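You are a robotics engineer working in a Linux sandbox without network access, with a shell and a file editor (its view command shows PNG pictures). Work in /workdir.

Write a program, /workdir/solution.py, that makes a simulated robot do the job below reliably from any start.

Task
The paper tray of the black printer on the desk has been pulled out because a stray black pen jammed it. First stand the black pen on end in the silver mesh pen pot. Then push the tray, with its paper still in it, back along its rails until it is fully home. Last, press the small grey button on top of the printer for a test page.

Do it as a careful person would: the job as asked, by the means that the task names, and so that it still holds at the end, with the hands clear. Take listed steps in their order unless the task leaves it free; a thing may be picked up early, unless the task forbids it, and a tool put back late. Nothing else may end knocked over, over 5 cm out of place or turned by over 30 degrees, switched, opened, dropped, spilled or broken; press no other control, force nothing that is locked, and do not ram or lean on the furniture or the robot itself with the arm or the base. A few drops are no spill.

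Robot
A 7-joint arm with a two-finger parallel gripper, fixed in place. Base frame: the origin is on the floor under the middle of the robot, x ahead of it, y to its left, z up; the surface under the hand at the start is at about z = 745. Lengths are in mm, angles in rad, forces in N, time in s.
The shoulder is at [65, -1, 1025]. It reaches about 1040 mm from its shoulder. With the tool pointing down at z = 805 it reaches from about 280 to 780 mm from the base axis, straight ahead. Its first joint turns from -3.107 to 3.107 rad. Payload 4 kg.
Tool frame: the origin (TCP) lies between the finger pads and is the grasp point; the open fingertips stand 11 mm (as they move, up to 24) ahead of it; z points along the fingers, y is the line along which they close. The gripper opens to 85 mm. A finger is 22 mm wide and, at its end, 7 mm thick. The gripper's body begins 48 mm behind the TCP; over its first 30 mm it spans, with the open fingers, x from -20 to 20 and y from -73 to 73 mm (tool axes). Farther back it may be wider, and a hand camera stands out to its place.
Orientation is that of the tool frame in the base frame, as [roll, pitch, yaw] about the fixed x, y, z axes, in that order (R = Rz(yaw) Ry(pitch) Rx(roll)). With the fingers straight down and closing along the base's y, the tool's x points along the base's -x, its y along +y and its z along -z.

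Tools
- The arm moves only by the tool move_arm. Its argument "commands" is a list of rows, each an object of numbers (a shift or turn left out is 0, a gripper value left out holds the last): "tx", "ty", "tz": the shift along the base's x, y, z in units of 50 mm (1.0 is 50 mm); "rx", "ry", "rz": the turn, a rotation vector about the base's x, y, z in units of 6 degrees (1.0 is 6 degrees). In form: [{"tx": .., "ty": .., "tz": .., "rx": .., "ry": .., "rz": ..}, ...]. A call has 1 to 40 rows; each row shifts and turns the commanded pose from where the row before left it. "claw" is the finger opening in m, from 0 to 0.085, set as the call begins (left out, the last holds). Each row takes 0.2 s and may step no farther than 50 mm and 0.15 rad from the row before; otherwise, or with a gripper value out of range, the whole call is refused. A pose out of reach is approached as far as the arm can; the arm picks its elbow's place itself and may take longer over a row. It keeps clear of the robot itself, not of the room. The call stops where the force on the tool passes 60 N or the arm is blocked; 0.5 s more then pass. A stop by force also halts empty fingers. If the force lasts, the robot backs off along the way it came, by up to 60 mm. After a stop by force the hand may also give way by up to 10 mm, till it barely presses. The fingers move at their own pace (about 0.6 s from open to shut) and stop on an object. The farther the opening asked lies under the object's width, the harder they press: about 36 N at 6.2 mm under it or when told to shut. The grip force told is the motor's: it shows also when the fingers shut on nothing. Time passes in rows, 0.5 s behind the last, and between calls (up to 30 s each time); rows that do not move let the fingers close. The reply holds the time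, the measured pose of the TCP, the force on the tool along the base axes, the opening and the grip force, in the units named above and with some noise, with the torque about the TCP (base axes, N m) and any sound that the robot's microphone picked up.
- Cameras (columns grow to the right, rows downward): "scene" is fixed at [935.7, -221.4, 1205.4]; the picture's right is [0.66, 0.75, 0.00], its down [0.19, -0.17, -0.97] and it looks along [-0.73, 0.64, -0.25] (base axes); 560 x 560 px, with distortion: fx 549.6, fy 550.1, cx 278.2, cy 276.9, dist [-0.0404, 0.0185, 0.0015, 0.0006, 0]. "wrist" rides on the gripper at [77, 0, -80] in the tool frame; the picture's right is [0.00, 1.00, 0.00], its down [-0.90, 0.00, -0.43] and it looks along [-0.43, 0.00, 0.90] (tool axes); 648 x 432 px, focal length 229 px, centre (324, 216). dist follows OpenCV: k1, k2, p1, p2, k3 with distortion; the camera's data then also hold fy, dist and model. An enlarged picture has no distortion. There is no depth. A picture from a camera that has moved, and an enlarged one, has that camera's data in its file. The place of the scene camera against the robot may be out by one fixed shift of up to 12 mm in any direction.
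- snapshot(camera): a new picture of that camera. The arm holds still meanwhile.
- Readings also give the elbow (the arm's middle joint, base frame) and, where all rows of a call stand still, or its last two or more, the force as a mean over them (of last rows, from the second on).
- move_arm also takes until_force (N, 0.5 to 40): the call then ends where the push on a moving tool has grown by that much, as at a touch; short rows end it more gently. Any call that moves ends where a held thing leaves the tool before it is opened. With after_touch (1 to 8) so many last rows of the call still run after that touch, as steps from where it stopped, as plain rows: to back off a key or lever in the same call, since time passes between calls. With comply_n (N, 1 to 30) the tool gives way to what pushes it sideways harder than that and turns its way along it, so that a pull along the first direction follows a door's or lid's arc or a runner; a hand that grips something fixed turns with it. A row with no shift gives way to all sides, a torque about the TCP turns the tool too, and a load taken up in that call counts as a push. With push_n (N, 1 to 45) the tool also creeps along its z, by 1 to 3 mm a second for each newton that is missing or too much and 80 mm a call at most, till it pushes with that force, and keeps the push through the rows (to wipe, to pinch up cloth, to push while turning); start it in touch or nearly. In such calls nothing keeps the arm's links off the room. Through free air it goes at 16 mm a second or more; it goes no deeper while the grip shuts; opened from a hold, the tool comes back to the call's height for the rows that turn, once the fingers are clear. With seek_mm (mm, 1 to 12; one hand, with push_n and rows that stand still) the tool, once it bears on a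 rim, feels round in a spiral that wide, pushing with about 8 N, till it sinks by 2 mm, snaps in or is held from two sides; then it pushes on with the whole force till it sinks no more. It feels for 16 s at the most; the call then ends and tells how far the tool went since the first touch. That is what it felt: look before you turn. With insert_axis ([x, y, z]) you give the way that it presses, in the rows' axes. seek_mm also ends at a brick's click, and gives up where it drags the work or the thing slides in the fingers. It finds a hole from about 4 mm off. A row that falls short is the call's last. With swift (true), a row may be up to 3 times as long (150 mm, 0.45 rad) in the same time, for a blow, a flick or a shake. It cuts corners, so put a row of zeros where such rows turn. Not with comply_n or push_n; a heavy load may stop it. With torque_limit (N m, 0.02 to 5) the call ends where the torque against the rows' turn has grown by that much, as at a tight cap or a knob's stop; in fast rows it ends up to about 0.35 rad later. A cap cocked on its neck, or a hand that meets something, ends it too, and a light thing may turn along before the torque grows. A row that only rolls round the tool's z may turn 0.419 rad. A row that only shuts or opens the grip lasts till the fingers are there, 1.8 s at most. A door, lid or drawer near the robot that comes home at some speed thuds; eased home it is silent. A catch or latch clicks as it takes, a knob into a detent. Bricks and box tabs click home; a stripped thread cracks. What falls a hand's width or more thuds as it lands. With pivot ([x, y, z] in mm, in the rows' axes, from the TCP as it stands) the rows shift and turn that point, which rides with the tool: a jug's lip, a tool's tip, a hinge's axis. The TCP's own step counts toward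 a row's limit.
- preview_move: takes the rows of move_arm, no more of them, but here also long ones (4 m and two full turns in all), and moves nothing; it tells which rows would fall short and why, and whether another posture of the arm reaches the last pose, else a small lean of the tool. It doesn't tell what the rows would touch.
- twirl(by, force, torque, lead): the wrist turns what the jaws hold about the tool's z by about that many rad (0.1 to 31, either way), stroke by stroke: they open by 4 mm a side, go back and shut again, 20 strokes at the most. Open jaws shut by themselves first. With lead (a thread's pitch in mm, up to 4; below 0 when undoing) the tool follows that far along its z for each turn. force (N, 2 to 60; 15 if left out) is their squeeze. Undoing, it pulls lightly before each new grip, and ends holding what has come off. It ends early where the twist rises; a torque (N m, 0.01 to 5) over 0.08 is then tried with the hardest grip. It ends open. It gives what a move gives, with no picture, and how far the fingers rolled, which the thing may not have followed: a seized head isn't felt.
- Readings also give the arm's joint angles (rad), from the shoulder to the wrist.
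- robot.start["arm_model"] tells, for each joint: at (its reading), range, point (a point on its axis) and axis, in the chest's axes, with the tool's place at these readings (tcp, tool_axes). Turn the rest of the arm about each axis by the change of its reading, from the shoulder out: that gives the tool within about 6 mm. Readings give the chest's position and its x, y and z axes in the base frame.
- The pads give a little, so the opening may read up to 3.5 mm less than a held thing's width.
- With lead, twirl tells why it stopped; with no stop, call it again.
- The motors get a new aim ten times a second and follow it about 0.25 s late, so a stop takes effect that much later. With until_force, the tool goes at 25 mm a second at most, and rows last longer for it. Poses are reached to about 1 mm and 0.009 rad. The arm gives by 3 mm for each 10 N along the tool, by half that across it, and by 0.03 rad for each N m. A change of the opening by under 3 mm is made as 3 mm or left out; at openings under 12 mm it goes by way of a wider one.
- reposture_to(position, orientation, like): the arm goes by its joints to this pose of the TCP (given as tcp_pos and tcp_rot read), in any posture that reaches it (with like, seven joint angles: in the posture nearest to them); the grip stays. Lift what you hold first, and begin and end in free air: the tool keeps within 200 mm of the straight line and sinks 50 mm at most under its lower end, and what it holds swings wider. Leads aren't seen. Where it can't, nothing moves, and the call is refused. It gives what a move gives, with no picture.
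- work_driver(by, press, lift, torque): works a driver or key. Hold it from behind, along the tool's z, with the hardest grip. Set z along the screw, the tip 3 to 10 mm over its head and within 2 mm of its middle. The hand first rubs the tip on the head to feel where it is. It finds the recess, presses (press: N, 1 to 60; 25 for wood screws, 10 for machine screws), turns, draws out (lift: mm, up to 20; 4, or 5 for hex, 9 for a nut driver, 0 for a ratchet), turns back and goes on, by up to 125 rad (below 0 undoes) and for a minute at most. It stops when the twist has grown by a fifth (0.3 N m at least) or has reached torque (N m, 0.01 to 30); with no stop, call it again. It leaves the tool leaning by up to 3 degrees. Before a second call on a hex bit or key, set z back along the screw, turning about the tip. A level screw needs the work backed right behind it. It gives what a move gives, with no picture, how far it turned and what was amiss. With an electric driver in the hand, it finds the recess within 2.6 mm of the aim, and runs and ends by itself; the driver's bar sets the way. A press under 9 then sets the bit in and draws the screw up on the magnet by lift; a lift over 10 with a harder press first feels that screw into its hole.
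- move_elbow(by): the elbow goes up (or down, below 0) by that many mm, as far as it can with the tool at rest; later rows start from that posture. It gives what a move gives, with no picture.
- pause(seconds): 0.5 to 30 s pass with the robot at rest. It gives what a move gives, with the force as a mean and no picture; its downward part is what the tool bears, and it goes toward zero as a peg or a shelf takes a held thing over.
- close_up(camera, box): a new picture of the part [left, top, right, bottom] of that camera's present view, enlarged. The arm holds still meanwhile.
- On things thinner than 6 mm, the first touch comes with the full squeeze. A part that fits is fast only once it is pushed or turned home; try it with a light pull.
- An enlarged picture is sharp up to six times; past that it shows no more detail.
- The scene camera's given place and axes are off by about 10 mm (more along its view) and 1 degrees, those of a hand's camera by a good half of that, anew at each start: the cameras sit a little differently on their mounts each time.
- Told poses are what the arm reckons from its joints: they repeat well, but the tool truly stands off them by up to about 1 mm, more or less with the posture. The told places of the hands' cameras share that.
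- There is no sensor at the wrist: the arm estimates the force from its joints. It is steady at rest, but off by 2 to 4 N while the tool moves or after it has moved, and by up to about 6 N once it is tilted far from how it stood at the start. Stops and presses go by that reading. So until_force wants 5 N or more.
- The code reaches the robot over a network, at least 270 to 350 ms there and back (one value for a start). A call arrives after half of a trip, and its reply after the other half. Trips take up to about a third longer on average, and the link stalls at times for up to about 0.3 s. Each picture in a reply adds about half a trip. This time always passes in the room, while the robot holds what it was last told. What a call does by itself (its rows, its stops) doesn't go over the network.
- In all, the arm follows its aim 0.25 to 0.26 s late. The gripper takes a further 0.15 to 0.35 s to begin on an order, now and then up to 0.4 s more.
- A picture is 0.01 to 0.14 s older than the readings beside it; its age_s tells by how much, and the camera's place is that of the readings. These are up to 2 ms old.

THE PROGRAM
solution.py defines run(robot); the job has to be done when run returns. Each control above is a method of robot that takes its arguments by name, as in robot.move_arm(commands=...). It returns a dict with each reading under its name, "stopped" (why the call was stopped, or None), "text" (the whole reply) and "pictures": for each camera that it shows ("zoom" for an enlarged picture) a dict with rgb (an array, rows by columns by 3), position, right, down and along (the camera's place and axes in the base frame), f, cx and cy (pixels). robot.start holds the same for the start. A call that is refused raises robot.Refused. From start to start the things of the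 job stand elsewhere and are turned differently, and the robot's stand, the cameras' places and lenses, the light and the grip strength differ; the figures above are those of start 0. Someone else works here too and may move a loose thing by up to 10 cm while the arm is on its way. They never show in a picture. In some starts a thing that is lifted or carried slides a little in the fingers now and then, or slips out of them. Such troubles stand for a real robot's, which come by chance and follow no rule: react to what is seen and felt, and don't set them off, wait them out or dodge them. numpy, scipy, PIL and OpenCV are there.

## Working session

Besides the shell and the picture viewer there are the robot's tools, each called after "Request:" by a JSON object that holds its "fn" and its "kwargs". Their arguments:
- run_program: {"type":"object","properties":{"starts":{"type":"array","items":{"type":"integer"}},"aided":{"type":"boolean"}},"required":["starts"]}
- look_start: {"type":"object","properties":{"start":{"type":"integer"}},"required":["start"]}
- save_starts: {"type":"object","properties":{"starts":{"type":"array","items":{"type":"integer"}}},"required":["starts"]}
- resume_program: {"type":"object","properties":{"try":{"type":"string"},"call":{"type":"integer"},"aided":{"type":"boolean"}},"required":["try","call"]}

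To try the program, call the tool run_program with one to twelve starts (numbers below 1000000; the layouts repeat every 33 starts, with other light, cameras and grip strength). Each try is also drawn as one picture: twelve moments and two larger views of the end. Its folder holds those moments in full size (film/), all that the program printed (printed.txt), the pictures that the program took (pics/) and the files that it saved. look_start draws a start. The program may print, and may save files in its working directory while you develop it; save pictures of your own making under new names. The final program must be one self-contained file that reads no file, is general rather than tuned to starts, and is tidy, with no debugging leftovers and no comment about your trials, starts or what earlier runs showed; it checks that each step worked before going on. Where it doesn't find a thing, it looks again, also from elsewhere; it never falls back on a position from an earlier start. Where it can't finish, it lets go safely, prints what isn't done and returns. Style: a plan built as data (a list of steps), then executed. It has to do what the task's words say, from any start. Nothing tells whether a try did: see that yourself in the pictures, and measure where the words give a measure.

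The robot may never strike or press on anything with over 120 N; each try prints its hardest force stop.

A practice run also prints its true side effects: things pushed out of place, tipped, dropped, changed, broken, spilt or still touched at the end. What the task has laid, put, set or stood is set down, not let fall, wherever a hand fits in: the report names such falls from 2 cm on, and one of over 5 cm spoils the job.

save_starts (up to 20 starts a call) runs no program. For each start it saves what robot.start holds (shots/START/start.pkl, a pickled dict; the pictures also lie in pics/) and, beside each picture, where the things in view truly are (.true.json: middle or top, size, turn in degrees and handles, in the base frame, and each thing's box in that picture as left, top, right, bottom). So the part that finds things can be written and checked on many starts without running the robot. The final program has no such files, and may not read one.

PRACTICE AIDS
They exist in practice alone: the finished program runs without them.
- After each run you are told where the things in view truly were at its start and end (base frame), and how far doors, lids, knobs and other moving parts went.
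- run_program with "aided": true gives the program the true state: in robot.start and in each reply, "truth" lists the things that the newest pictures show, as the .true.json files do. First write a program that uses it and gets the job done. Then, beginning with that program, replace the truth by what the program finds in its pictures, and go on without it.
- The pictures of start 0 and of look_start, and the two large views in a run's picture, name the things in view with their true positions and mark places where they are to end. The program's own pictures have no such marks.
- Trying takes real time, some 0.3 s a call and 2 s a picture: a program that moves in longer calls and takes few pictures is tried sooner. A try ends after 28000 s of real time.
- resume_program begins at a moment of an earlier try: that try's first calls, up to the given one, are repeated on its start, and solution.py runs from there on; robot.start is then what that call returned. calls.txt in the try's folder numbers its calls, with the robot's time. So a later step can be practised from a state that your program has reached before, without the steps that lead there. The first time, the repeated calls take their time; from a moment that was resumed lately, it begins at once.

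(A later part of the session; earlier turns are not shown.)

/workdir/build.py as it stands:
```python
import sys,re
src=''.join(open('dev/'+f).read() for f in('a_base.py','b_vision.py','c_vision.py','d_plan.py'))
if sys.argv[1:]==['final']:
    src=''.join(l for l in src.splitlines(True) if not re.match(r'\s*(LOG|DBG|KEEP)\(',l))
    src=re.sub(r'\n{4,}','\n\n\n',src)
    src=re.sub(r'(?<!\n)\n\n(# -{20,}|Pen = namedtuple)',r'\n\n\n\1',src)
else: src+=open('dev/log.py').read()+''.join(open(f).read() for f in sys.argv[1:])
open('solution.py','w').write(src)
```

Request:
{"fn": "run_program", "kwargs": {"starts": [1200,1035,1065,1099,233,1301,1304,1307,1310,1313], "aided": true}}

```text
start 1200: the program ran to its end; ended at 178 s after 78 calls; force stops 0; side effects: none; picture: runs/040_start1200/film.png
truly, at the start (base frame, mm): pen middle [447.0, 517.0, 787.0], turned -40.0 degrees; pen pot middle [400.0, 200.0, 794.0], turned 90.0 degrees; laser printer paper tray middle [440.0, 571.0, 774.0], slid to 220.0 (shut 0.0, open 246.0); laser printer print button middle [283.0, 725.0, 964.0], slid to -0.0 (shut 0.0, open 3.0)
truly, at the end (base frame, mm): pen middle [409.0, 176.0, 819.0], turned -65.0 degrees; pen pot middle [400.0, 200.0, 794.0], turned 90.0 degrees; laser printer paper tray middle [440.0, 791.0, 774.0], slid to 0.0 (shut 0.0, open 246.0); laser printer print button middle [283.0, 725.0, 964.0], slid to -0.0 (shut 0.0, open 3.0); tape dispenser middle [150.0, 610.0, 781.0], turned 170.0 degrees; computer power button middle [-32.0, 767.0, 1055.0], slid to -0.0 (shut 0.0, open 3.0); invoice middle [0.0, 420.0, 746.0], turned 170.0 degrees
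truly, parts that move: laser printer paper tray slides from 0 (shut) to 246 (open) mm: 220 at the start, -0 to 220 on the way, 0 at the end; laser printer print button slides from 0 (shut) to 3 (open) mm: -0 at the start, -0 to 3 on the way, -0 at the end; stapler arm turns from 0 (shut) to 9 (open) degrees: -0 at the start, -0 to -0 on the way, -0 at the end; computer power button slides from 0 (shut) to 3 (open) mm: -0 at the start, -0 to -0 on the way, -0 at the end
The job is done.

start 1035: the program ran to its end; ended at 186 s after 92 calls; force stops 0; side effects: none; picture: runs/040_start1035/film.png
truly, at the start (base frame, mm): pen middle [447.0, 517.0, 787.0], turned -40.0 degrees; pen pot middle [400.0, 200.0, 794.0], turned 90.0 degrees; laser printer paper tray middle [440.0, 571.0, 774.0], slid to 220.0 (shut 0.0, open 246.0); laser printer print button middle [283.0, 725.0, 964.0], slid to -0.0 (shut 0.0, open 3.0); computer power button middle [-32.0, 767.0, 1055.0], slid to -0.0 (shut 0.0, open 3.0); mobile phone middle [-45.0, 342.0, 751.0], turned 90.0 degrees; invoice middle [0.0, 420.0, 746.0], turned 170.0 degrees
truly, at the end (base frame, mm): pen middle [385.0, 219.0, 818.0], turned -51.0 degrees; pen pot middle [400.0, 200.0, 794.0], turned 90.0 degrees; laser printer paper tray middle [440.0, 791.0, 774.0], slid to 0.0 (shut 0.0, open 246.0); laser printer print button middle [283.0, 725.0, 964.0], slid to -0.0 (shut 0.0, open 3.0); tape dispenser middle [150.0, 610.0, 781.0], turned 170.0 degrees; computer power button middle [-32.0, 767.0, 1055.0], slid to -0.0 (shut 0.0, open 3.0); invoice middle [0.0, 420.0, 746.0], turned 170.0 degrees
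truly, parts that move: laser printer paper tray slides from 0 (shut) to 246 (open) mm: 220 at the start, -0 to 220.2 on the way, 0 at the end; laser printer print button slides from 0 (shut) to 3 (open) mm: -0 at the start, -0 to 3 on the way, -0 at the end; computer power button slides from 0 (shut) to 3 (open) mm: -0 at the start, -0 to -0 on the way, -0 at the end; stapler arm turns from 0 (shut) to 9 (open) degrees: -0 at the start, -0 to -0 on the way, -0 at the end
Could not carry the pen to the pot: the arm stopped in row 10: the held thing left the tool.
The job is done.

start 1065: the program ran to its end; ended at 175 s after 81 calls; force stops 0; side effects: none; picture: runs/040_start1065/film.png
truly, at the start (base frame, mm): pen middle [428.0, 494.0, 787.0], turned -164.0 degrees; pen pot middle [350.0, 200.0, 794.0], turned 90.0 degrees; laser printer paper tray middle [390.0, 571.0, 774.0], slid to 220.0 (shut 0.0, open 246.0); laser printer print button middle [233.0, 725.0, 964.0], slid to -0.0 (shut 0.0, open 3.0); invoice middle [-50.0, 420.0, 746.0], turned 170.0 degrees; mobile phone middle [-95.0, 342.0, 751.0], turned 90.0 degrees; computer power button middle [-82.0, 767.0, 1055.0], slid to -0.0 (shut 0.0, open 3.0); tape dispenser middle [100.0, 610.0, 781.0], turned 170.0 degrees
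truly, at the end (base frame, mm): pen middle [363.0, 178.0, 818.0], turned 124.0 degrees; pen pot middle [350.0, 200.0, 794.0], turned 90.0 degrees; laser printer paper tray middle [390.0, 791.0, 774.0], slid to 0.0 (shut 0.0, open 246.0); laser printer print button middle [233.0, 725.0, 964.0], slid to -0.0 (shut 0.0, open 3.0); tape dispenser middle [100.0, 610.0, 781.0], turned 170.0 degrees; computer power button middle [-82.0, 767.0, 1055.0], slid to -0.0 (shut 0.0, open 3.0); invoice middle [-50.0, 420.0, 746.0], turned 170.0 degrees
truly, parts that move: laser printer paper tray slides from 0 (shut) to 246 (open) mm: 220 at the start, -0 to 220 on the way, 0 at the end; laser printer print button slides from 0 (shut) to 3 (open) mm: -0 at the start, -0 to 3 on the way, -0 at the end; computer power button slides from 0 (shut) to 3 (open) mm: -0 at the start, -0 to -0 on the way, -0 at the end; stapler arm turns from 0 (shut) to 9 (open) degrees: -0 at the start, -0 to -0 on the way, -0 at the end
The job is done.

start 1099: the program ran to its end; ended at 159 s after 75 calls; force stops 0; side effects: none; picture: runs/040_start1099/film.png
truly, at the start (base frame, mm): pen middle [443.0, 602.0, 787.0], turned 137.0 degrees; pen pot middle [350.0, 200.0, 794.0], turned 90.0 degrees; laser printer paper tray middle [390.0, 571.0, 774.0], slid to 220.0 (shut 0.0, open 246.0); laser printer print button middle [233.0, 725.0, 964.0], slid to -0.0 (shut 0.0, open 3.0); invoice middle [-50.0, 420.0, 746.0], turned 170.0 degrees; mobile phone middle [-95.0, 342.0, 751.0], turned 90.0 degrees; computer power button middle [-82.0, 767.0, 1055.0], slid to -0.0 (shut 0.0, open 3.0); tape dispenser middle [100.0, 610.0, 781.0], turned 170.0 degrees
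truly, at the end (base frame, mm): pen middle [364.0, 179.0, 818.0], turned 122.0 degrees; pen pot middle [350.0, 200.0, 794.0], turned 90.0 degrees; laser printer paper tray middle [390.0, 791.0, 774.0], slid to 0.0 (shut 0.0, open 246.0); laser printer print button middle [233.0, 725.0, 964.0], slid to -0.0 (shut 0.0, open 3.0); tape dispenser middle [100.0, 610.0, 781.0], turned 170.0 degrees; computer power button middle [-82.0, 767.0, 1055.0], slid to -0.0 (shut 0.0, open 3.0); invoice middle [-50.0, 420.0, 746.0], turned 170.0 degrees
truly, parts that move: laser printer paper tray slides from 0 (shut) to 246 (open) mm: 220 at the start, -0 to 220 on the way, 0 at the end; laser printer print button slides from 0 (shut) to 3 (open) mm: -0 at the start, -0 to 3 on the way, -0 at the end; computer power button slides from 0 (shut) to 3 (open) mm: -0 at the start, -0 to -0 on the way, -0 at the end; stapler arm turns from 0 (shut) to 9 (open) degrees: -0 at the start, -0 to -0 on the way, -0 at the end
The job is done.

start 233: the program ran to its end; ended at 140 s after 65 calls; force stops 0; side effects: none; picture: runs/040_start233/film.png
truly, at the start (base frame, mm): pen middle [385.0, 541.0, 787.0], turned -58.0 degrees; pen pot middle [350.0, 200.0, 794.0], turned 90.0 degrees; laser printer paper tray middle [390.0, 571.0, 774.0], slid to 220.0 (shut 0.0, open 246.0); laser printer print button middle [233.0, 725.0, 964.0], slid to -0.0 (shut 0.0, open 3.0)
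truly, at the end (base frame, mm): pen middle [362.0, 176.0, 819.0], turned -56.0 degrees; pen pot middle [350.0, 200.0, 794.0], turned 90.0 degrees; laser printer paper tray middle [390.0, 791.0, 774.0], slid to 0.0 (shut 0.0, open 246.0); laser printer print button middle [233.0, 725.0, 964.0], slid to -0.0 (shut 0.0, open 3.0); tape dispenser middle [100.0, 610.0, 781.0], turned 170.0 degrees; computer power button middle [-82.0, 767.0, 1055.0], slid to -0.0 (shut 0.0, open 3.0); invoice middle [-50.0, 420.0, 746.0], turned 170.0 degrees
truly, parts that move: laser printer paper tray slides from 0 (shut) to 246 (open) mm: 220 at the start, -0 to 220 on the way, 0 at the end; laser printer print button slides from 0 (shut) to 3 (open) mm: -0 at the start, -0 to 3 on the way, -0 at the end; stapler arm turns from 0 (shut) to 9 (open) degrees: -0 at the start, -0 to -0 on the way, -0 at the end; computer power button slides from 0 (shut) to 3 (open) mm: -0 at the start, -0 to -0 on the way, -0 at the end
The job is done.

start 1301: the program ran to its end; ended at 158 s after 76 calls; force stops 0; side effects: none; picture: runs/040_start1301/film.png
truly, at the start (base frame, mm): pen middle [359.0, 611.0, 787.0], turned 145.0 degrees; pen pot middle [350.0, 200.0, 794.0], turned 90.0 degrees; laser printer paper tray middle [390.0, 571.0, 774.0], slid to 220.0 (shut 0.0, open 246.0); laser printer print button middle [233.0, 725.0, 964.0], slid to -0.0 (shut 0.0, open 3.0)
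truly, at the end (base frame, mm): pen middle [365.0, 178.0, 819.0], turned 135.0 degrees; pen pot middle [351.0, 199.0, 794.0], turned 91.0 degrees; laser printer paper tray middle [390.0, 791.0, 774.0], slid to 0.0 (shut 0.0, open 246.0); laser printer print button middle [233.0, 725.0, 964.0], slid to -0.0 (shut 0.0, open 3.0); tape dispenser middle [100.0, 610.0, 781.0], turned 170.0 degrees; computer power button middle [-82.0, 767.0, 1055.0], slid to -0.0 (shut 0.0, open 3.0); invoice middle [-50.0, 420.0, 746.0], turned 170.0 degrees
truly, parts that move: laser printer paper tray slides from 0 (shut) to 246 (open) mm: 220 at the start, -0 to 220 on the way, 0 at the end; laser printer print button slides from 0 (shut) to 3 (open) mm: -0 at the start, -0 to 3 on the way, -0 at the end; stapler arm turns from 0 (shut) to 9 (open) degrees: -0 at the start, -0 to -0 on the way, -0 at the end; computer power button slides from 0 (shut) to 3 (open) mm: -0 at the start, -0 to -0 on the way, -0 at the end
The job is done.

start 1304: the program ran to its end; ended at 138 s after 65 calls; force stops 0; side effects: none; picture: runs/040_start1304/film.png
truly, at the start (base frame, mm): pen middle [480.0, 587.0, 787.0], turned -160.0 degrees; pen pot middle [400.0, 200.0, 794.0], turned 90.0 degrees; laser printer paper tray middle [440.0, 571.0, 774.0], slid to 220.0 (shut 0.0, open 246.0); laser printer print button middle [283.0, 725.0, 964.0], slid to -0.0 (shut 0.0, open 3.0)
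truly, at the end (base frame, mm): pen middle [392.0, 225.0, 819.0], turned 111.0 degrees; pen pot middle [400.0, 200.0, 794.0], turned 90.0 degrees; laser printer paper tray middle [440.0, 791.0, 774.0], slid to 0.0 (shut 0.0, open 246.0); laser printer print button middle [283.0, 725.0, 964.0], slid to -0.0 (shut 0.0, open 3.0); tape dispenser middle [150.0, 610.0, 781.0], turned 170.0 degrees; computer power button middle [-32.0, 767.0, 1055.0], slid to -0.0 (shut 0.0, open 3.0); invoice middle [0.0, 420.0, 746.0], turned 170.0 degrees
truly, parts that move: laser printer paper tray slides from 0 (shut) to 246 (open) mm: 220 at the start, -0 to 220 on the way, 0 at the end; laser printer print button slides from 0 (shut) to 3 (open) mm: -0 at the start, -0 to 3 on the way, -0 at the end; stapler arm turns from 0 (shut) to 9 (open) degrees: -0 at the start, -0 to -0 on the way, -0 at the end; computer power button slides from 0 (shut) to 3 (open) mm: -0 at the start, -0 to -0 on the way, -0 at the end
The job is done.

start 1307: the program ran to its end; ended at 149 s after 66 calls; force stops 0; side effects: none; picture: runs/040_start1307/film.png
truly, at the start (base frame, mm): pen middle [550.0, -468.0, 787.0], turned 101.0 degrees; pen pot middle [200.0, -400.0, 794.0], turned 0.0 degrees; laser printer paper tray middle [571.0, -440.0, 774.0], slid to 220.0 (shut 0.0, open 246.0); laser printer print button middle [725.0, -283.0, 964.0], slid to -0.0 (shut 0.0, open 3.0); computer power button middle [767.0, 32.0, 1055.0], slid to -0.0 (shut 0.0, open 3.0)
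truly, at the end (base frame, mm): pen middle [226.0, -397.0, 819.0], turned 3.0 degrees; pen pot middle [200.0, -400.0, 794.0], turned 0.0 degrees; laser printer paper tray middle [791.0, -440.0, 774.0], slid to 0.0 (shut 0.0, open 246.0); laser printer print button middle [725.0, -283.0, 964.0], slid to -0.0 (shut 0.0, open 3.0); computer power button middle [767.0, 32.0, 1055.0], slid to -0.0 (shut 0.0, open 3.0); tape dispenser middle [610.0, -150.0, 781.0], turned 80.0 degrees; invoice middle [420.0, 0.0, 746.0], turned 80.0 degrees; stapler arm middle [750.0, -129.0, 786.0], turned to -0.0 degrees (shut 0.0, open 9.0)
truly, parts that move: laser printer paper tray slides from 0 (shut) to 246 (open) mm: 220 at the start, -0 to 220 on the way, 0 at the end; laser printer print button slides from 0 (shut) to 3 (open) mm: -0 at the start, -0 to 3 on the way, -0 at the end; computer power button slides from 0 (shut) to 3 (open) mm: -0 at the start, -0 to -0 on the way, -0 at the end; stapler arm turns from 0 (shut) to 9 (open) degrees: -0 at the start, -0 to -0 on the way, -0 at the end
The job is done.

start 1310: the program ran to its end; ended at 142 s after 67 calls; force stops 0; side effects: none; picture: runs/040_start1310/film.png
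truly, at the start (base frame, mm): pen middle [318.0, 620.0, 787.0], turned -66.0 degrees; pen pot middle [350.0, 250.0, 794.0], turned 90.0 degrees; laser printer paper tray middle [390.0, 621.0, 774.0], slid to 220.0 (shut 0.0, open 246.0); laser printer print button middle [233.0, 775.0, 964.0], slid to -0.0 (shut 0.0, open 3.0)
truly, at the end (base frame, mm): pen middle [370.0, 232.0, 819.0], turned -44.0 degrees; pen pot middle [350.0, 250.0, 794.0], turned 90.0 degrees; laser printer paper tray middle [390.0, 841.0, 774.0], slid to 0.0 (shut 0.0, open 246.0); laser printer print button middle [233.0, 775.0, 964.0], slid to -0.0 (shut 0.0, open 3.0); tape dispenser middle [100.0, 660.0, 781.0], turned 170.0 degrees; invoice middle [-50.0, 470.0, 746.0], turned 170.0 degrees; computer power button middle [-82.0, 817.0, 1055.0], slid to -0.0 (shut 0.0, open 3.0)
truly, parts that move: laser printer paper tray slides from 0 (shut) to 246 (open) mm: 220 at the start, -0 to 220 on the way, 0 at the end; laser printer print button slides from 0 (shut) to 3 (open) mm: -0 at the start, -0 to 3 on the way, -0 at the end; stapler arm turns from 0 (shut) to 9 (open) degrees: -0 at the start, -0 to -0 on the way, -0 at the end; computer power button slides from 0 (shut) to 3 (open) mm: -0 at the start, -0 to -0 on the way, -0 at the end
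The job is done.

start 1313: the program ran to its end; ended at 213 s after 96 calls; force stops 0; side effects: none; picture: runs/040_start1313/film.png
truly, at the start (base frame, mm): pen middle [597.0, -411.0, 787.0], turned -100.0 degrees; pen pot middle [200.0, -350.0, 794.0], turned 0.0 degrees; laser printer paper tray middle [571.0, -390.0, 774.0], slid to 220.0 (shut 0.0, open 246.0); laser printer print button middle [725.0, -233.0, 964.0], slid to -0.0 (shut 0.0, open 3.0)
truly, at the end (base frame, mm): pen middle [174.0, -354.0, 818.0], turned -175.0 degrees; pen pot middle [200.0, -350.0, 794.0], turned 0.0 degrees; laser printer paper tray middle [791.0, -390.0, 774.0], slid to 0.0 (shut 0.0, open 246.0); laser printer print button middle [725.0, -233.0, 964.0], slid to -0.0 (shut 0.0, open 3.0); computer power button middle [767.0, 82.0, 1055.0], slid to -0.0 (shut 0.0, open 3.0); tape dispenser middle [610.0, -100.0, 781.0], turned 80.0 degrees; stapler arm middle [750.0, -79.0, 786.0], turned to -0.0 degrees (shut 0.0, open 9.0); invoice middle [420.0, 50.0, 746.0], turned 80.0 degrees
truly, parts that move: laser printer paper tray slides from 0 (shut) to 246 (open) mm: 220 at the start, -0 to 220 on the way, 0 at the end; laser printer print button slides from 0 (shut) to 3 (open) mm: -0 at the start, -0 to 3 on the way, -0 at the end; stapler arm turns from 0 (shut) to 9 (open) degrees: -0 at the start, -0 to -0 on the way, -0 at the end; computer power button slides from 0 (shut) to 3 (open) mm: -0 at the start, -0 to -0 on the way, -0 at the end
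Could not pick up the pen: the pen had to be freed first.
The job is done.
```

```bash
cd /workdir && python build.py final && python -m py_compile solution.py && awk 'length>120' solution.py | wc -l && grep -nE 'LOG|DBG|KEEP|truth|open\(|pickle|imwrite' solution.py; wc -l solution.py; cp solution.py final_v3.py; cat solution.py | sed -n 1,420p
```

```text
0
1281 solution.py
"""Stand the stray pen in the pen pot, push the paper tray home and press the print button.

Lengths are in mm, angles in rad and forces in N. Things on the printer are given in the
tray frame: its origin lies on the floor under the middle of the paper's front edge, with
x to the right, y into the printer and z up.
"""
import contextlib
import itertools
from collections import namedtuple

import cv2
import numpy as np
from scipy.optimize import least_squares, minimize
from scipy.spatial.transform import Rotation

UP = np.array([0.0, 0.0, 1.0])

# Dimensions of the things.
DESK_Z = 745.0
PAPER_Z, PAPER_HALF = DESK_Z + 37.0, 105.4
WALL_Z, WALL_INNER, WALL_OUTER = DESK_Z + 47.5, 108.0, 113.0
PLATE_Z, PLATE_HALF, PLATE_FRONT, PLATE_BACK = DESK_Z + 62.0, 126.0, -20.5, -5.0
HANDLE_Z, HANDLE_HALF, HANDLE_FRONT = DESK_Z + 40.0, 56.0, -51.0
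HANDLE_HOME = -30.3  # the handle's front against the printer's face, with the tray home
FACE_FARTHEST = 225.0  # how much paper shows with the tray just short of its outer stop
SLOT_Z, BODY_Z, PILLAR_Z = DESK_Z + 67.0, DESK_Z + 163.0, DESK_Z + 215.0
PRINTER_HALF, PRINTER_DEPTH = 190.0, 380.0
BUTTON_X, BUTTON_BEHIND, BUTTON_Z, BUTTON_RADIUS = -157.0, 49.5, DESK_Z + 223.0, 11.0
PEN_LENGTH, BARREL_LENGTH, PEN_RADIUS = 142.0, 114.0, 5.0
CLIP_WIDTH = 10.5  # a wider hold on the pen includes its clip
POT_RADIUS, POT_FLOOR_Z, POT_RIM_Z = 40.0, DESK_Z + 3.5, DESK_Z + 98.0

# Dimensions of the hand, in the tool frame.
TIP, PAD_HALF, PAD_THICK = 24.0, 11.0, 7.0
CORNER = np.array([-PAD_HALF, 0.0, TIP])  # the lowest point of fingers that are tipped forward
FINGER_BACK = CORNER - [0.0, 0.0, 11.0]  # where the fingers bear on the handle
CAMERA_AT = np.array([77.0, 0.0, -81.0])
OPEN, RELEASE = 85.0, 28.0

# Lengths of moves, and the lean with which the pen is let go.
HOVER, ABOVE_POT, RAKE, STRIDE = 60.0, 125.0, 50.0, 35.0
LEAN = np.radians(10)

# The greyness (see there) that parts the desk's wood from silver and white.
WOOD_GREY = 0.67


class Failure(Exception):
    """A step did not work; it may be tried again."""


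# ---------------------------------------------------------------- geometry

Pose = namedtuple("Pose", "p R")


def unit(v):
    return v / np.linalg.norm(v, axis=-1, keepdims=True)


def turn(axis, angle):
    return Rotation.from_rotvec(unit(np.asarray(axis, float)) * angle).as_matrix()


def heading(angle):
    return np.array([np.cos(angle), np.sin(angle), 0.0])


def level(v):
    return np.array([v[0], v[1], 0.0])


def at_height(p, z):
    return np.array([p[0], p[1], z])


def shifted(pose, by):
    return Pose(pose.p + by, pose.R)


def leaning(towards, pitch, roll=0.0):
    """Tool axes with x along the level direction `towards`, the fingers tipped that way by pitch."""
    upright = np.column_stack([towards, np.cross(-UP, towards), -UP])
    return upright @ turn([1, 0, 0], roll) @ turn([0, 1, 0], -pitch).T


class Tray:
    """The tray frame, and the distance `face` from its origin to the printer's face."""

    def __init__(self, x, y, yaw, face):
        self.values = np.array([x, y, yaw, face], float)
        self.origin, self.face = np.array([x, y, 0.0]), face
        self.right, self.inward = heading(yaw), heading(yaw + np.pi / 2)
        self.axes = np.column_stack([self.right, self.inward, UP])

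    def world(self, local):
        return np.asarray(local, float) @ self.axes.T + self.origin

    def local(self, world):
        return (np.asarray(world, float) - self.origin) @ self.axes

    def pushed(self, by):
        x, y, _ = self.origin + by * self.inward
        return Tray(x, y, self.values[2], self.face - by)

    def has_play(self):
        """Whether the tray can be drawn farther out."""
        return self.face < FACE_FARTHEST - 8

    def boxes(self):
        """The tray and the printer as (low corner, high corner) in the tray frame."""
        face, back = self.face, self.face + PRINTER_DEPTH
        spans = [(-HANDLE_HALF, HANDLE_HALF, HANDLE_FRONT, PLATE_FRONT, HANDLE_Z - 5, HANDLE_Z + 5),
                 (-PLATE_HALF, PLATE_HALF, PLATE_FRONT, PLATE_BACK, DESK_Z, PLATE_Z),
                 (-WALL_OUTER, WALL_OUTER, PLATE_BACK, back, DESK_Z, PAPER_Z - 5),
                 (-WALL_OUTER, -WALL_INNER, PLATE_BACK, back, DESK_Z, WALL_Z),
                 (WALL_INNER, WALL_OUTER, PLATE_BACK, back, DESK_Z, WALL_Z),
                 (-PLATE_HALF, PLATE_HALF, face, back, SLOT_Z, BODY_Z),
                 (-PRINTER_HALF, -PLATE_HALF, face, back, DESK_Z, PILLAR_Z),
                 (PLATE_HALF, PRINTER_HALF, face, back, DESK_Z, PILLAR_Z)]
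        return [(np.array(span[0::2]), np.array(span[1::2])) for span in spans]

    def hides(self, eye, points, margin):
        """Whether the tray or the printer stands between the eye and each point."""
        eye = self.local(eye)
        sight = self.local(points) - eye + 1e-9
        hidden = np.zeros(points.shape[:-1], bool)
        for low, high in self.boxes():
            a, b = (low - margin - eye) / sight, (high + margin - eye) / sight
            enter, leave = np.minimum(a, b).max(axis=-1), np.maximum(a, b).min(axis=-1)
            hidden |= (enter < leave) & (enter < 1) & (leave > 0)
        return hidden

    def distance(self, points):
        """Distance of each point from the walls and the printer; negative inside."""
        local = self.local(points)
        nearest = np.full(local.shape[:-1], np.inf)
        for low, high in self.boxes():
            out = np.maximum(low - local, local - high)
            outside = np.linalg.norm(np.maximum(out, 0), axis=-1)
            nearest = np.minimum(nearest, outside + np.minimum(out.max(axis=-1), 0))
        return nearest


def pot_distance(pot, points, filled=False):
    """Distance of each point from the pot's wall, or from the room that it takes with the pen in it."""
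    radius = np.linalg.norm(points[..., :2] - pot[:2], axis=-1)
    beside = radius - POT_RADIUS - 10 if filled else np.abs(radius - POT_RADIUS + 2) - 2
    above = points[..., 2] - (POT_FLOOR_Z + PEN_LENGTH if filled else POT_RIM_Z)
    return np.hypot(np.maximum(beside, 0), np.maximum(above, 0))


def box_edges(xs, ys, zs, spacing):
    grids = [np.linspace(a, b, int(abs(b - a) / spacing) + 2) for a, b in (xs, ys, zs)]
    index = np.array(list(itertools.product(*(range(len(g)) for g in grids))))
    on_edge = ((index == 0) | (index == [len(g) - 1 for g in grids])).sum(axis=1) >= 2
    return np.column_stack([g[index[on_edge, i]] for i, g in enumerate(grids)])


def finger_points(opening):
    """Points on both fingers, in the tool frame."""
    half = opening / 2
    one = np.vstack([box_edges((-PAD_HALF, PAD_HALF), (half, half + PAD_THICK), (-13, TIP), 6),
                     box_edges((-7, 7), (half + PAD_THICK, half + 13), (-20, TIP - 7), 8)])
    return np.vstack([one, one * [1, -1, 1]])


def body_points(opening):
    """Points on the finger links, the gripper's body, the cameras and the wrist, in the tool frame."""
    half = opening / 2
    around = np.linspace(0, 2 * np.pi, 16, endpoint=False)
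    rings = [np.column_stack([r * np.cos(around), r * np.sin(around), np.full(16, z)])
             for z, r in ((-100, 38), (-130, 38), (-160, 38), (-200, 38), (-250, 42), (-300, 50))]
    return np.vstack(rings + [box_edges((-14, 14), (-half - 30, half + 30), (-40, -18), 20),
                              box_edges((-20, 20), (-half - 13, half + 13), (-90, -22), 25),
                              box_edges((-14, 14), (-67, 67), (-88, -58), 25),
                              box_edges((-56, -33), (-18, 18), (-127, -85), 25),
                              box_edges((62, 98), (-20, 20), (-122, -85), 25),
                              box_edges((35, 79), (-46, 46), (-168, -142), 25)])


def hand_points(opening):
    return np.vstack([finger_points(opening), body_points(opening)])


def placed(pose, points):
    return points @ pose.R.T + pose.p


# ---------------------------------------------------------------- the arm

class Arm:
    """Moves the tool along smooth paths that keep the last joint within its range."""

    def __init__(self, robot):
        self.robot, self.state = robot, robot.start
        model = robot.start["arm_model"]
        joints = np.array(model["point"])
        self.shoulder = np.array(robot.start["chest position"]) + at_height(joints[0], joints[1][2])
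        self.upper = np.linalg.norm(joints[3] - joints[1])
        self.fore = np.linalg.norm(joints[5] - joints[3])
        self.hand = np.linalg.norm(model["tcp"] - joints[5])

    @property
    def pose(self):
        return Pose(np.array(self.state["tcp_pos"], float),
                    Rotation.from_euler("xyz", self.state["tcp_rot"]).as_matrix())

    @property
    def width(self):
        return self.state["width"]

    def outward(self, p):
        return unit(level(p - self.shoulder))

    def forearm(self, p, z):
        """The forearm's direction with the elbow up, and the wrist's distance from the shoulder."""
        span = p - self.hand * z - self.shoulder
        reach = np.linalg.norm(span)
        along = span / reach
        cosine = np.clip((reach ** 2 + self.fore ** 2 - self.upper ** 2) / (2 * reach * self.fore), -1, 1)
        return cosine * along - np.sqrt(1 - cosine ** 2) * unit(UP - along[2] * along), reach

    def spun(self, p, z, spin):
        """The pose with the tool along z and the last joint at spin."""
        forearm, _ = self.forearm(p, z)
        x = turn(-z, spin) @ unit(forearm - (forearm @ z) * z)
        return Pose(p, np.column_stack([x, np.cross(z, x), z]))

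    def spin(self, pose):
        zero = self.spun(pose.p, pose.R[:, 2], 0.0).R
        return np.arctan2(-pose.R[:, 0] @ zero[:, 1], pose.R[:, 0] @ zero[:, 0])

    def ease(self, pose):
        """How far the pose is from the limits of the arm: below 0 out of reach, 1 at ease."""
        forearm, reach = self.forearm(pose.p, pose.R[:, 2])
        bend = np.arccos(np.clip(forearm @ pose.R[:, 2], -1, 1))
        wrist = pose.p - self.hand * pose.R[:, 2]
        elbow_ahead = (wrist - self.fore * forearm - self.shoulder) @ self.outward(wrist)
        return min(1.0, (self.upper + self.fore - 10 - reach) / 30, (reach - 290) / 80, (elbow_ahead + 150) / 200,
                   (1.98 - bend) / 0.25, (bend - 0.2) / 0.25, (2.95 - abs(self.spin(pose))) / 0.3)

    def drawn_up(self, pose, height, back):
        """The pose raised to at least that height and drawn back towards the robot."""
        return shifted(pose, max(height - pose.p[2], 0) * UP - back * self.outward(pose.p))

    def viewing(self, target, distance, lean, spin):
        """The pose from which the hand camera sees the target ahead of the fingers."""
        z = unit(np.tan(lean) * self.outward(target) - UP)
        p = target - distance * z
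        for _ in range(4):
            p = target - self.spun(p, z, spin).R @ (CAMERA_AT + distance * unit(np.array([-0.12, 0, 1])))
        return self.spun(p, z, spin)

    def path(self, start, spin, goal, step):
        """Poses along a straight line, with the tool's axis and the last joint turning evenly."""
        z0, z1 = start.R[:, 2], goal.R[:, 2]
        spin_to = self.spin(goal)
        angle = np.arccos(np.clip(z0 @ z1, -1, 1)) + abs(spin_to - spin)
        count = int(np.ceil(max(np.linalg.norm(goal.p - start.p) / step, angle / (step / 350), 1)))
        shares = np.linspace(0, 1, count + 1)[1:]
        return [self.spun(start.p + s * (goal.p - start.p), unit(z0 + s * (z1 - z0)), spin + s * (spin_to - spin))
                for s in shares]

    def present_spin(self):
        spin = self.spin(self.pose)
        return spin + 2 * np.pi * np.round((self.state["joint angles"][6] - spin) / (2 * np.pi))

    def settle(self):
        """Bring back an elbow that has wandered towards the mast on the left or the joints' limits."""
        joints, pose = self.state["joint angles"], self.pose
        to_mast = joints[0] > 0.5 and joints[2] > 0.45
        if to_mast or abs(joints[2]) > (1.25 if joints[1] > 0 else 0.5):
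            out = self.outward(pose.p - self.hand * pose.R[:, 2])
            like = [np.arctan2(out[1], out[0]), 0.3, 0.0, joints[3], 0.0, abs(joints[5]), self.spin(pose)]
            with contextlib.suppress(self.robot.Refused):
                self.state = self.robot.reposture_to(position=self.state["tcp_pos"], orientation=self.state["tcp_rot"],
                                                     like=[float(angle) for angle in like])

    def rows(self, poses):
        """The rows of a call that lead through the poses."""
        rows = []
        for a, b in zip([self.pose] + poses, poses):
            shift, twist = b.p - a.p, Rotation.from_matrix(b.R @ a.R.T).as_rotvec()
            parts = int(max(np.linalg.norm(shift) / 48, np.linalg.norm(twist) / 0.14)) + 1
            values = np.concatenate([shift / 50, twist / np.radians(6)]) / parts
            rows += [dict(zip(("tx", "ty", "tz", "rx", "ry", "rz"), values.tolist()))] * parts
        return rows

    def follow(self, poses, **options):
        """Run through the poses; returns False if a call ended early."""
        rows = self.rows(poses)
        for first in range(0, len(rows), 40):
            self.state = self.robot.move_arm(commands=rows[first:first + 40], **options)
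            if self.state["stopped"]:
                return False
        return True

    def route(self, goals, step):
        poses, start, spin = [], self.pose, self.present_spin()
        for goal in goals:
            poses += self.path(start, spin, goal, step)
            start, spin = goal, self.spin(goal)
        return poses

    def meets_itself(self, goals):
        """Whether the robot's own body would stop the arm on its way through the goals."""
        preview = self.robot.preview_move(commands=self.rows(self.route(goals, STRIDE))[:40])
        return "robot's body" in preview["text"]

    def go(self, *goals, step=STRIDE, **options):
        """Move through free air by way of the goals, and check the arrival."""
        if not self.follow(self.route(goals, step), **options):
            raise Failure("the arm " + self.state["stopped"].split(";")[0])
        if not self.is_at(goals[-1], 1.5, 0.015):
            self.follow([goals[-1]])
        if not self.is_at(goals[-1], 4.0, 0.04):
            raise Failure("the arm could not reach its goal")

    def step(self, *shifts, step=10.0):
        """Shift the tool by each of the shifts in turn."""
        start = self.pose
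        self.go(*[shifted(start, shift) for shift in np.cumsum(shifts, axis=0)], step=step)

    def is_at(self, goal, mm, rad):
        pose = self.pose
        twist = Rotation.from_matrix(goal.R @ pose.R.T).magnitude()
        return np.linalg.norm(goal.p - pose.p) < mm and twist < rad

    def feel(self, shift, force, step):
        """Shift the tool until it pushes with the force; returns the way that was left to go."""
        start = self.pose
        count = int(np.ceil(np.linalg.norm(shift) / step))
        if self.follow([shifted(start, shift * (i + 1) / count) for i in range(count)], until_force=force):
            return 0.0
        return max((start.p + shift - self.pose.p) @ unit(shift), 0.0)

    def touch_down(self, depth, slack, step=1.0):
        """Lower the tool onto what is expected at that depth; returns how far above that it stopped."""
        expected = self.pose.p[2] - depth
        for force in (5, 8):
            self.feel((expected - slack - self.pose.p[2]) * UP, force, step)
            if self.pose.p[2] < expected + slack / 2:
                break
            self.follow([shifted(self.pose, 3 * UP)])
        return self.pose.p[2] - expected

    def grip(self, opening):
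        self.state = self.robot.move_arm(commands=[{}] * 4, claw=opening / 1000)


# ---------------------------------------------------------------- pictures

class Picture:
    """A picture with its camera. `mount` is the camera's shift and turn off its told place."""

    def __init__(self, data, mount=None, hand=None, opening=OPEN):
        self.data, self.hand, self.opening = data, hand, opening
        self.rgb = np.asarray(data["rgb"], np.float32)
        self.level = np.percentile(self.rgb.max(axis=2), 90)
        self.remount(np.zeros(6) if mount is None else mount)
        self.free = np.full(self.rgb.shape[:2], 255, np.uint8)
        if hand is not None:
            self.hide_hand()

    def remount(self, mount):
        told = np.column_stack([self.data[key] for key in ("right", "down", "along")])
        self.position = self.data["position"] + told @ mount[:3]
        self.axes = told @ Rotation.from_rotvec(mount[3:]).as_matrix()

    def hide_hand(self):
        half = self.opening / 2
        tip = TIP - 13 * (self.opening / OPEN) ** 3
        parts = [box_edges((-13, 13), (half - 1.5, half + 15), (-24, tip + 2), 50),
                 np.vstack([box_edges((-22, 22), (half - 1.5, half + 32), (-42, tip - 38), 50),
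                            box_edges((-22, 22), (8, 76), (-75, -60), 80)])]
        for part, side in itertools.product(parts, (1, -1)):
            corners = self.pixels(placed(self.hand, part * [1, side, 1]))
            cv2.fillConvexPoly(self.free, cv2.convexHull(corners.astype(np.int32)), 0)
        self.free[-self.free.shape[0] // 10:] = 0

    def pixels(self, points):
        seen = (np.asarray(points, float) - self.position) @ self.axes
        depth = np.maximum(seen[..., 2], 1.0)
        x, y = np.clip(seen[..., 0] / depth, -9, 9), np.clip(seen[..., 1] / depth, -9, 9)
        if "dist" in self.data:
            k1, k2, p1, p2, k3 = self.data["dist"]
            r = np.minimum(x * x + y * y, 1.0)
            gain = 1 + r * (k1 + r * (k2 + r * k3))
            x, y = (x * gain + 2 * p1 * x * y + p2 * (r + 2 * x * x),
                    y * gain + 2 * p2 * x * y + p1 * (r + 2 * y * y))
        f = self.data["f"]
        return np.stack([f * x + self.data["cx"], self.data.get("fy", f) * y + self.data["cy"]], -1) - 0.5

    def sample(self, points):
        """Colours at a two-dimensional array of points, and where these are in view."""
        where = self.pixels(points).astype(np.float32)
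        return (cv2.remap(self.rgb, where, None, cv2.INTER_LINEAR),
                cv2.remap(self.free, where, None, cv2.INTER_LINEAR) > 250)

    def rays(self, points):
        """Directions to the points in the camera's own axes."""
        return unit((points - self.position) @ self.axes)

    def hits(self, rays, z):
        """Where rays in the camera's axes meet the height z."""
        directions = rays @ self.axes.T
        return self.position + directions * ((z - self.position[2]) / directions[..., 2])[..., None]


def grid(origin, a, b, a_values, b_values):
    """Points origin + i a + j b, with i along the columns and j along the rows."""
    return origin + np.asarray(a_values)[None, :, None] * a + np.asarray(b_values)[:, None, None] * b


def level_map(picture, centre, z, half, step):
    """The picture laid onto the height z: points, colours, and where they are in view."""
    values = np.arange(-half, half + step / 2, step)
    points = grid(at_height(centre, z), heading(0), heading(np.pi / 2), values, values)
    return (points, *picture.sample(points))
```

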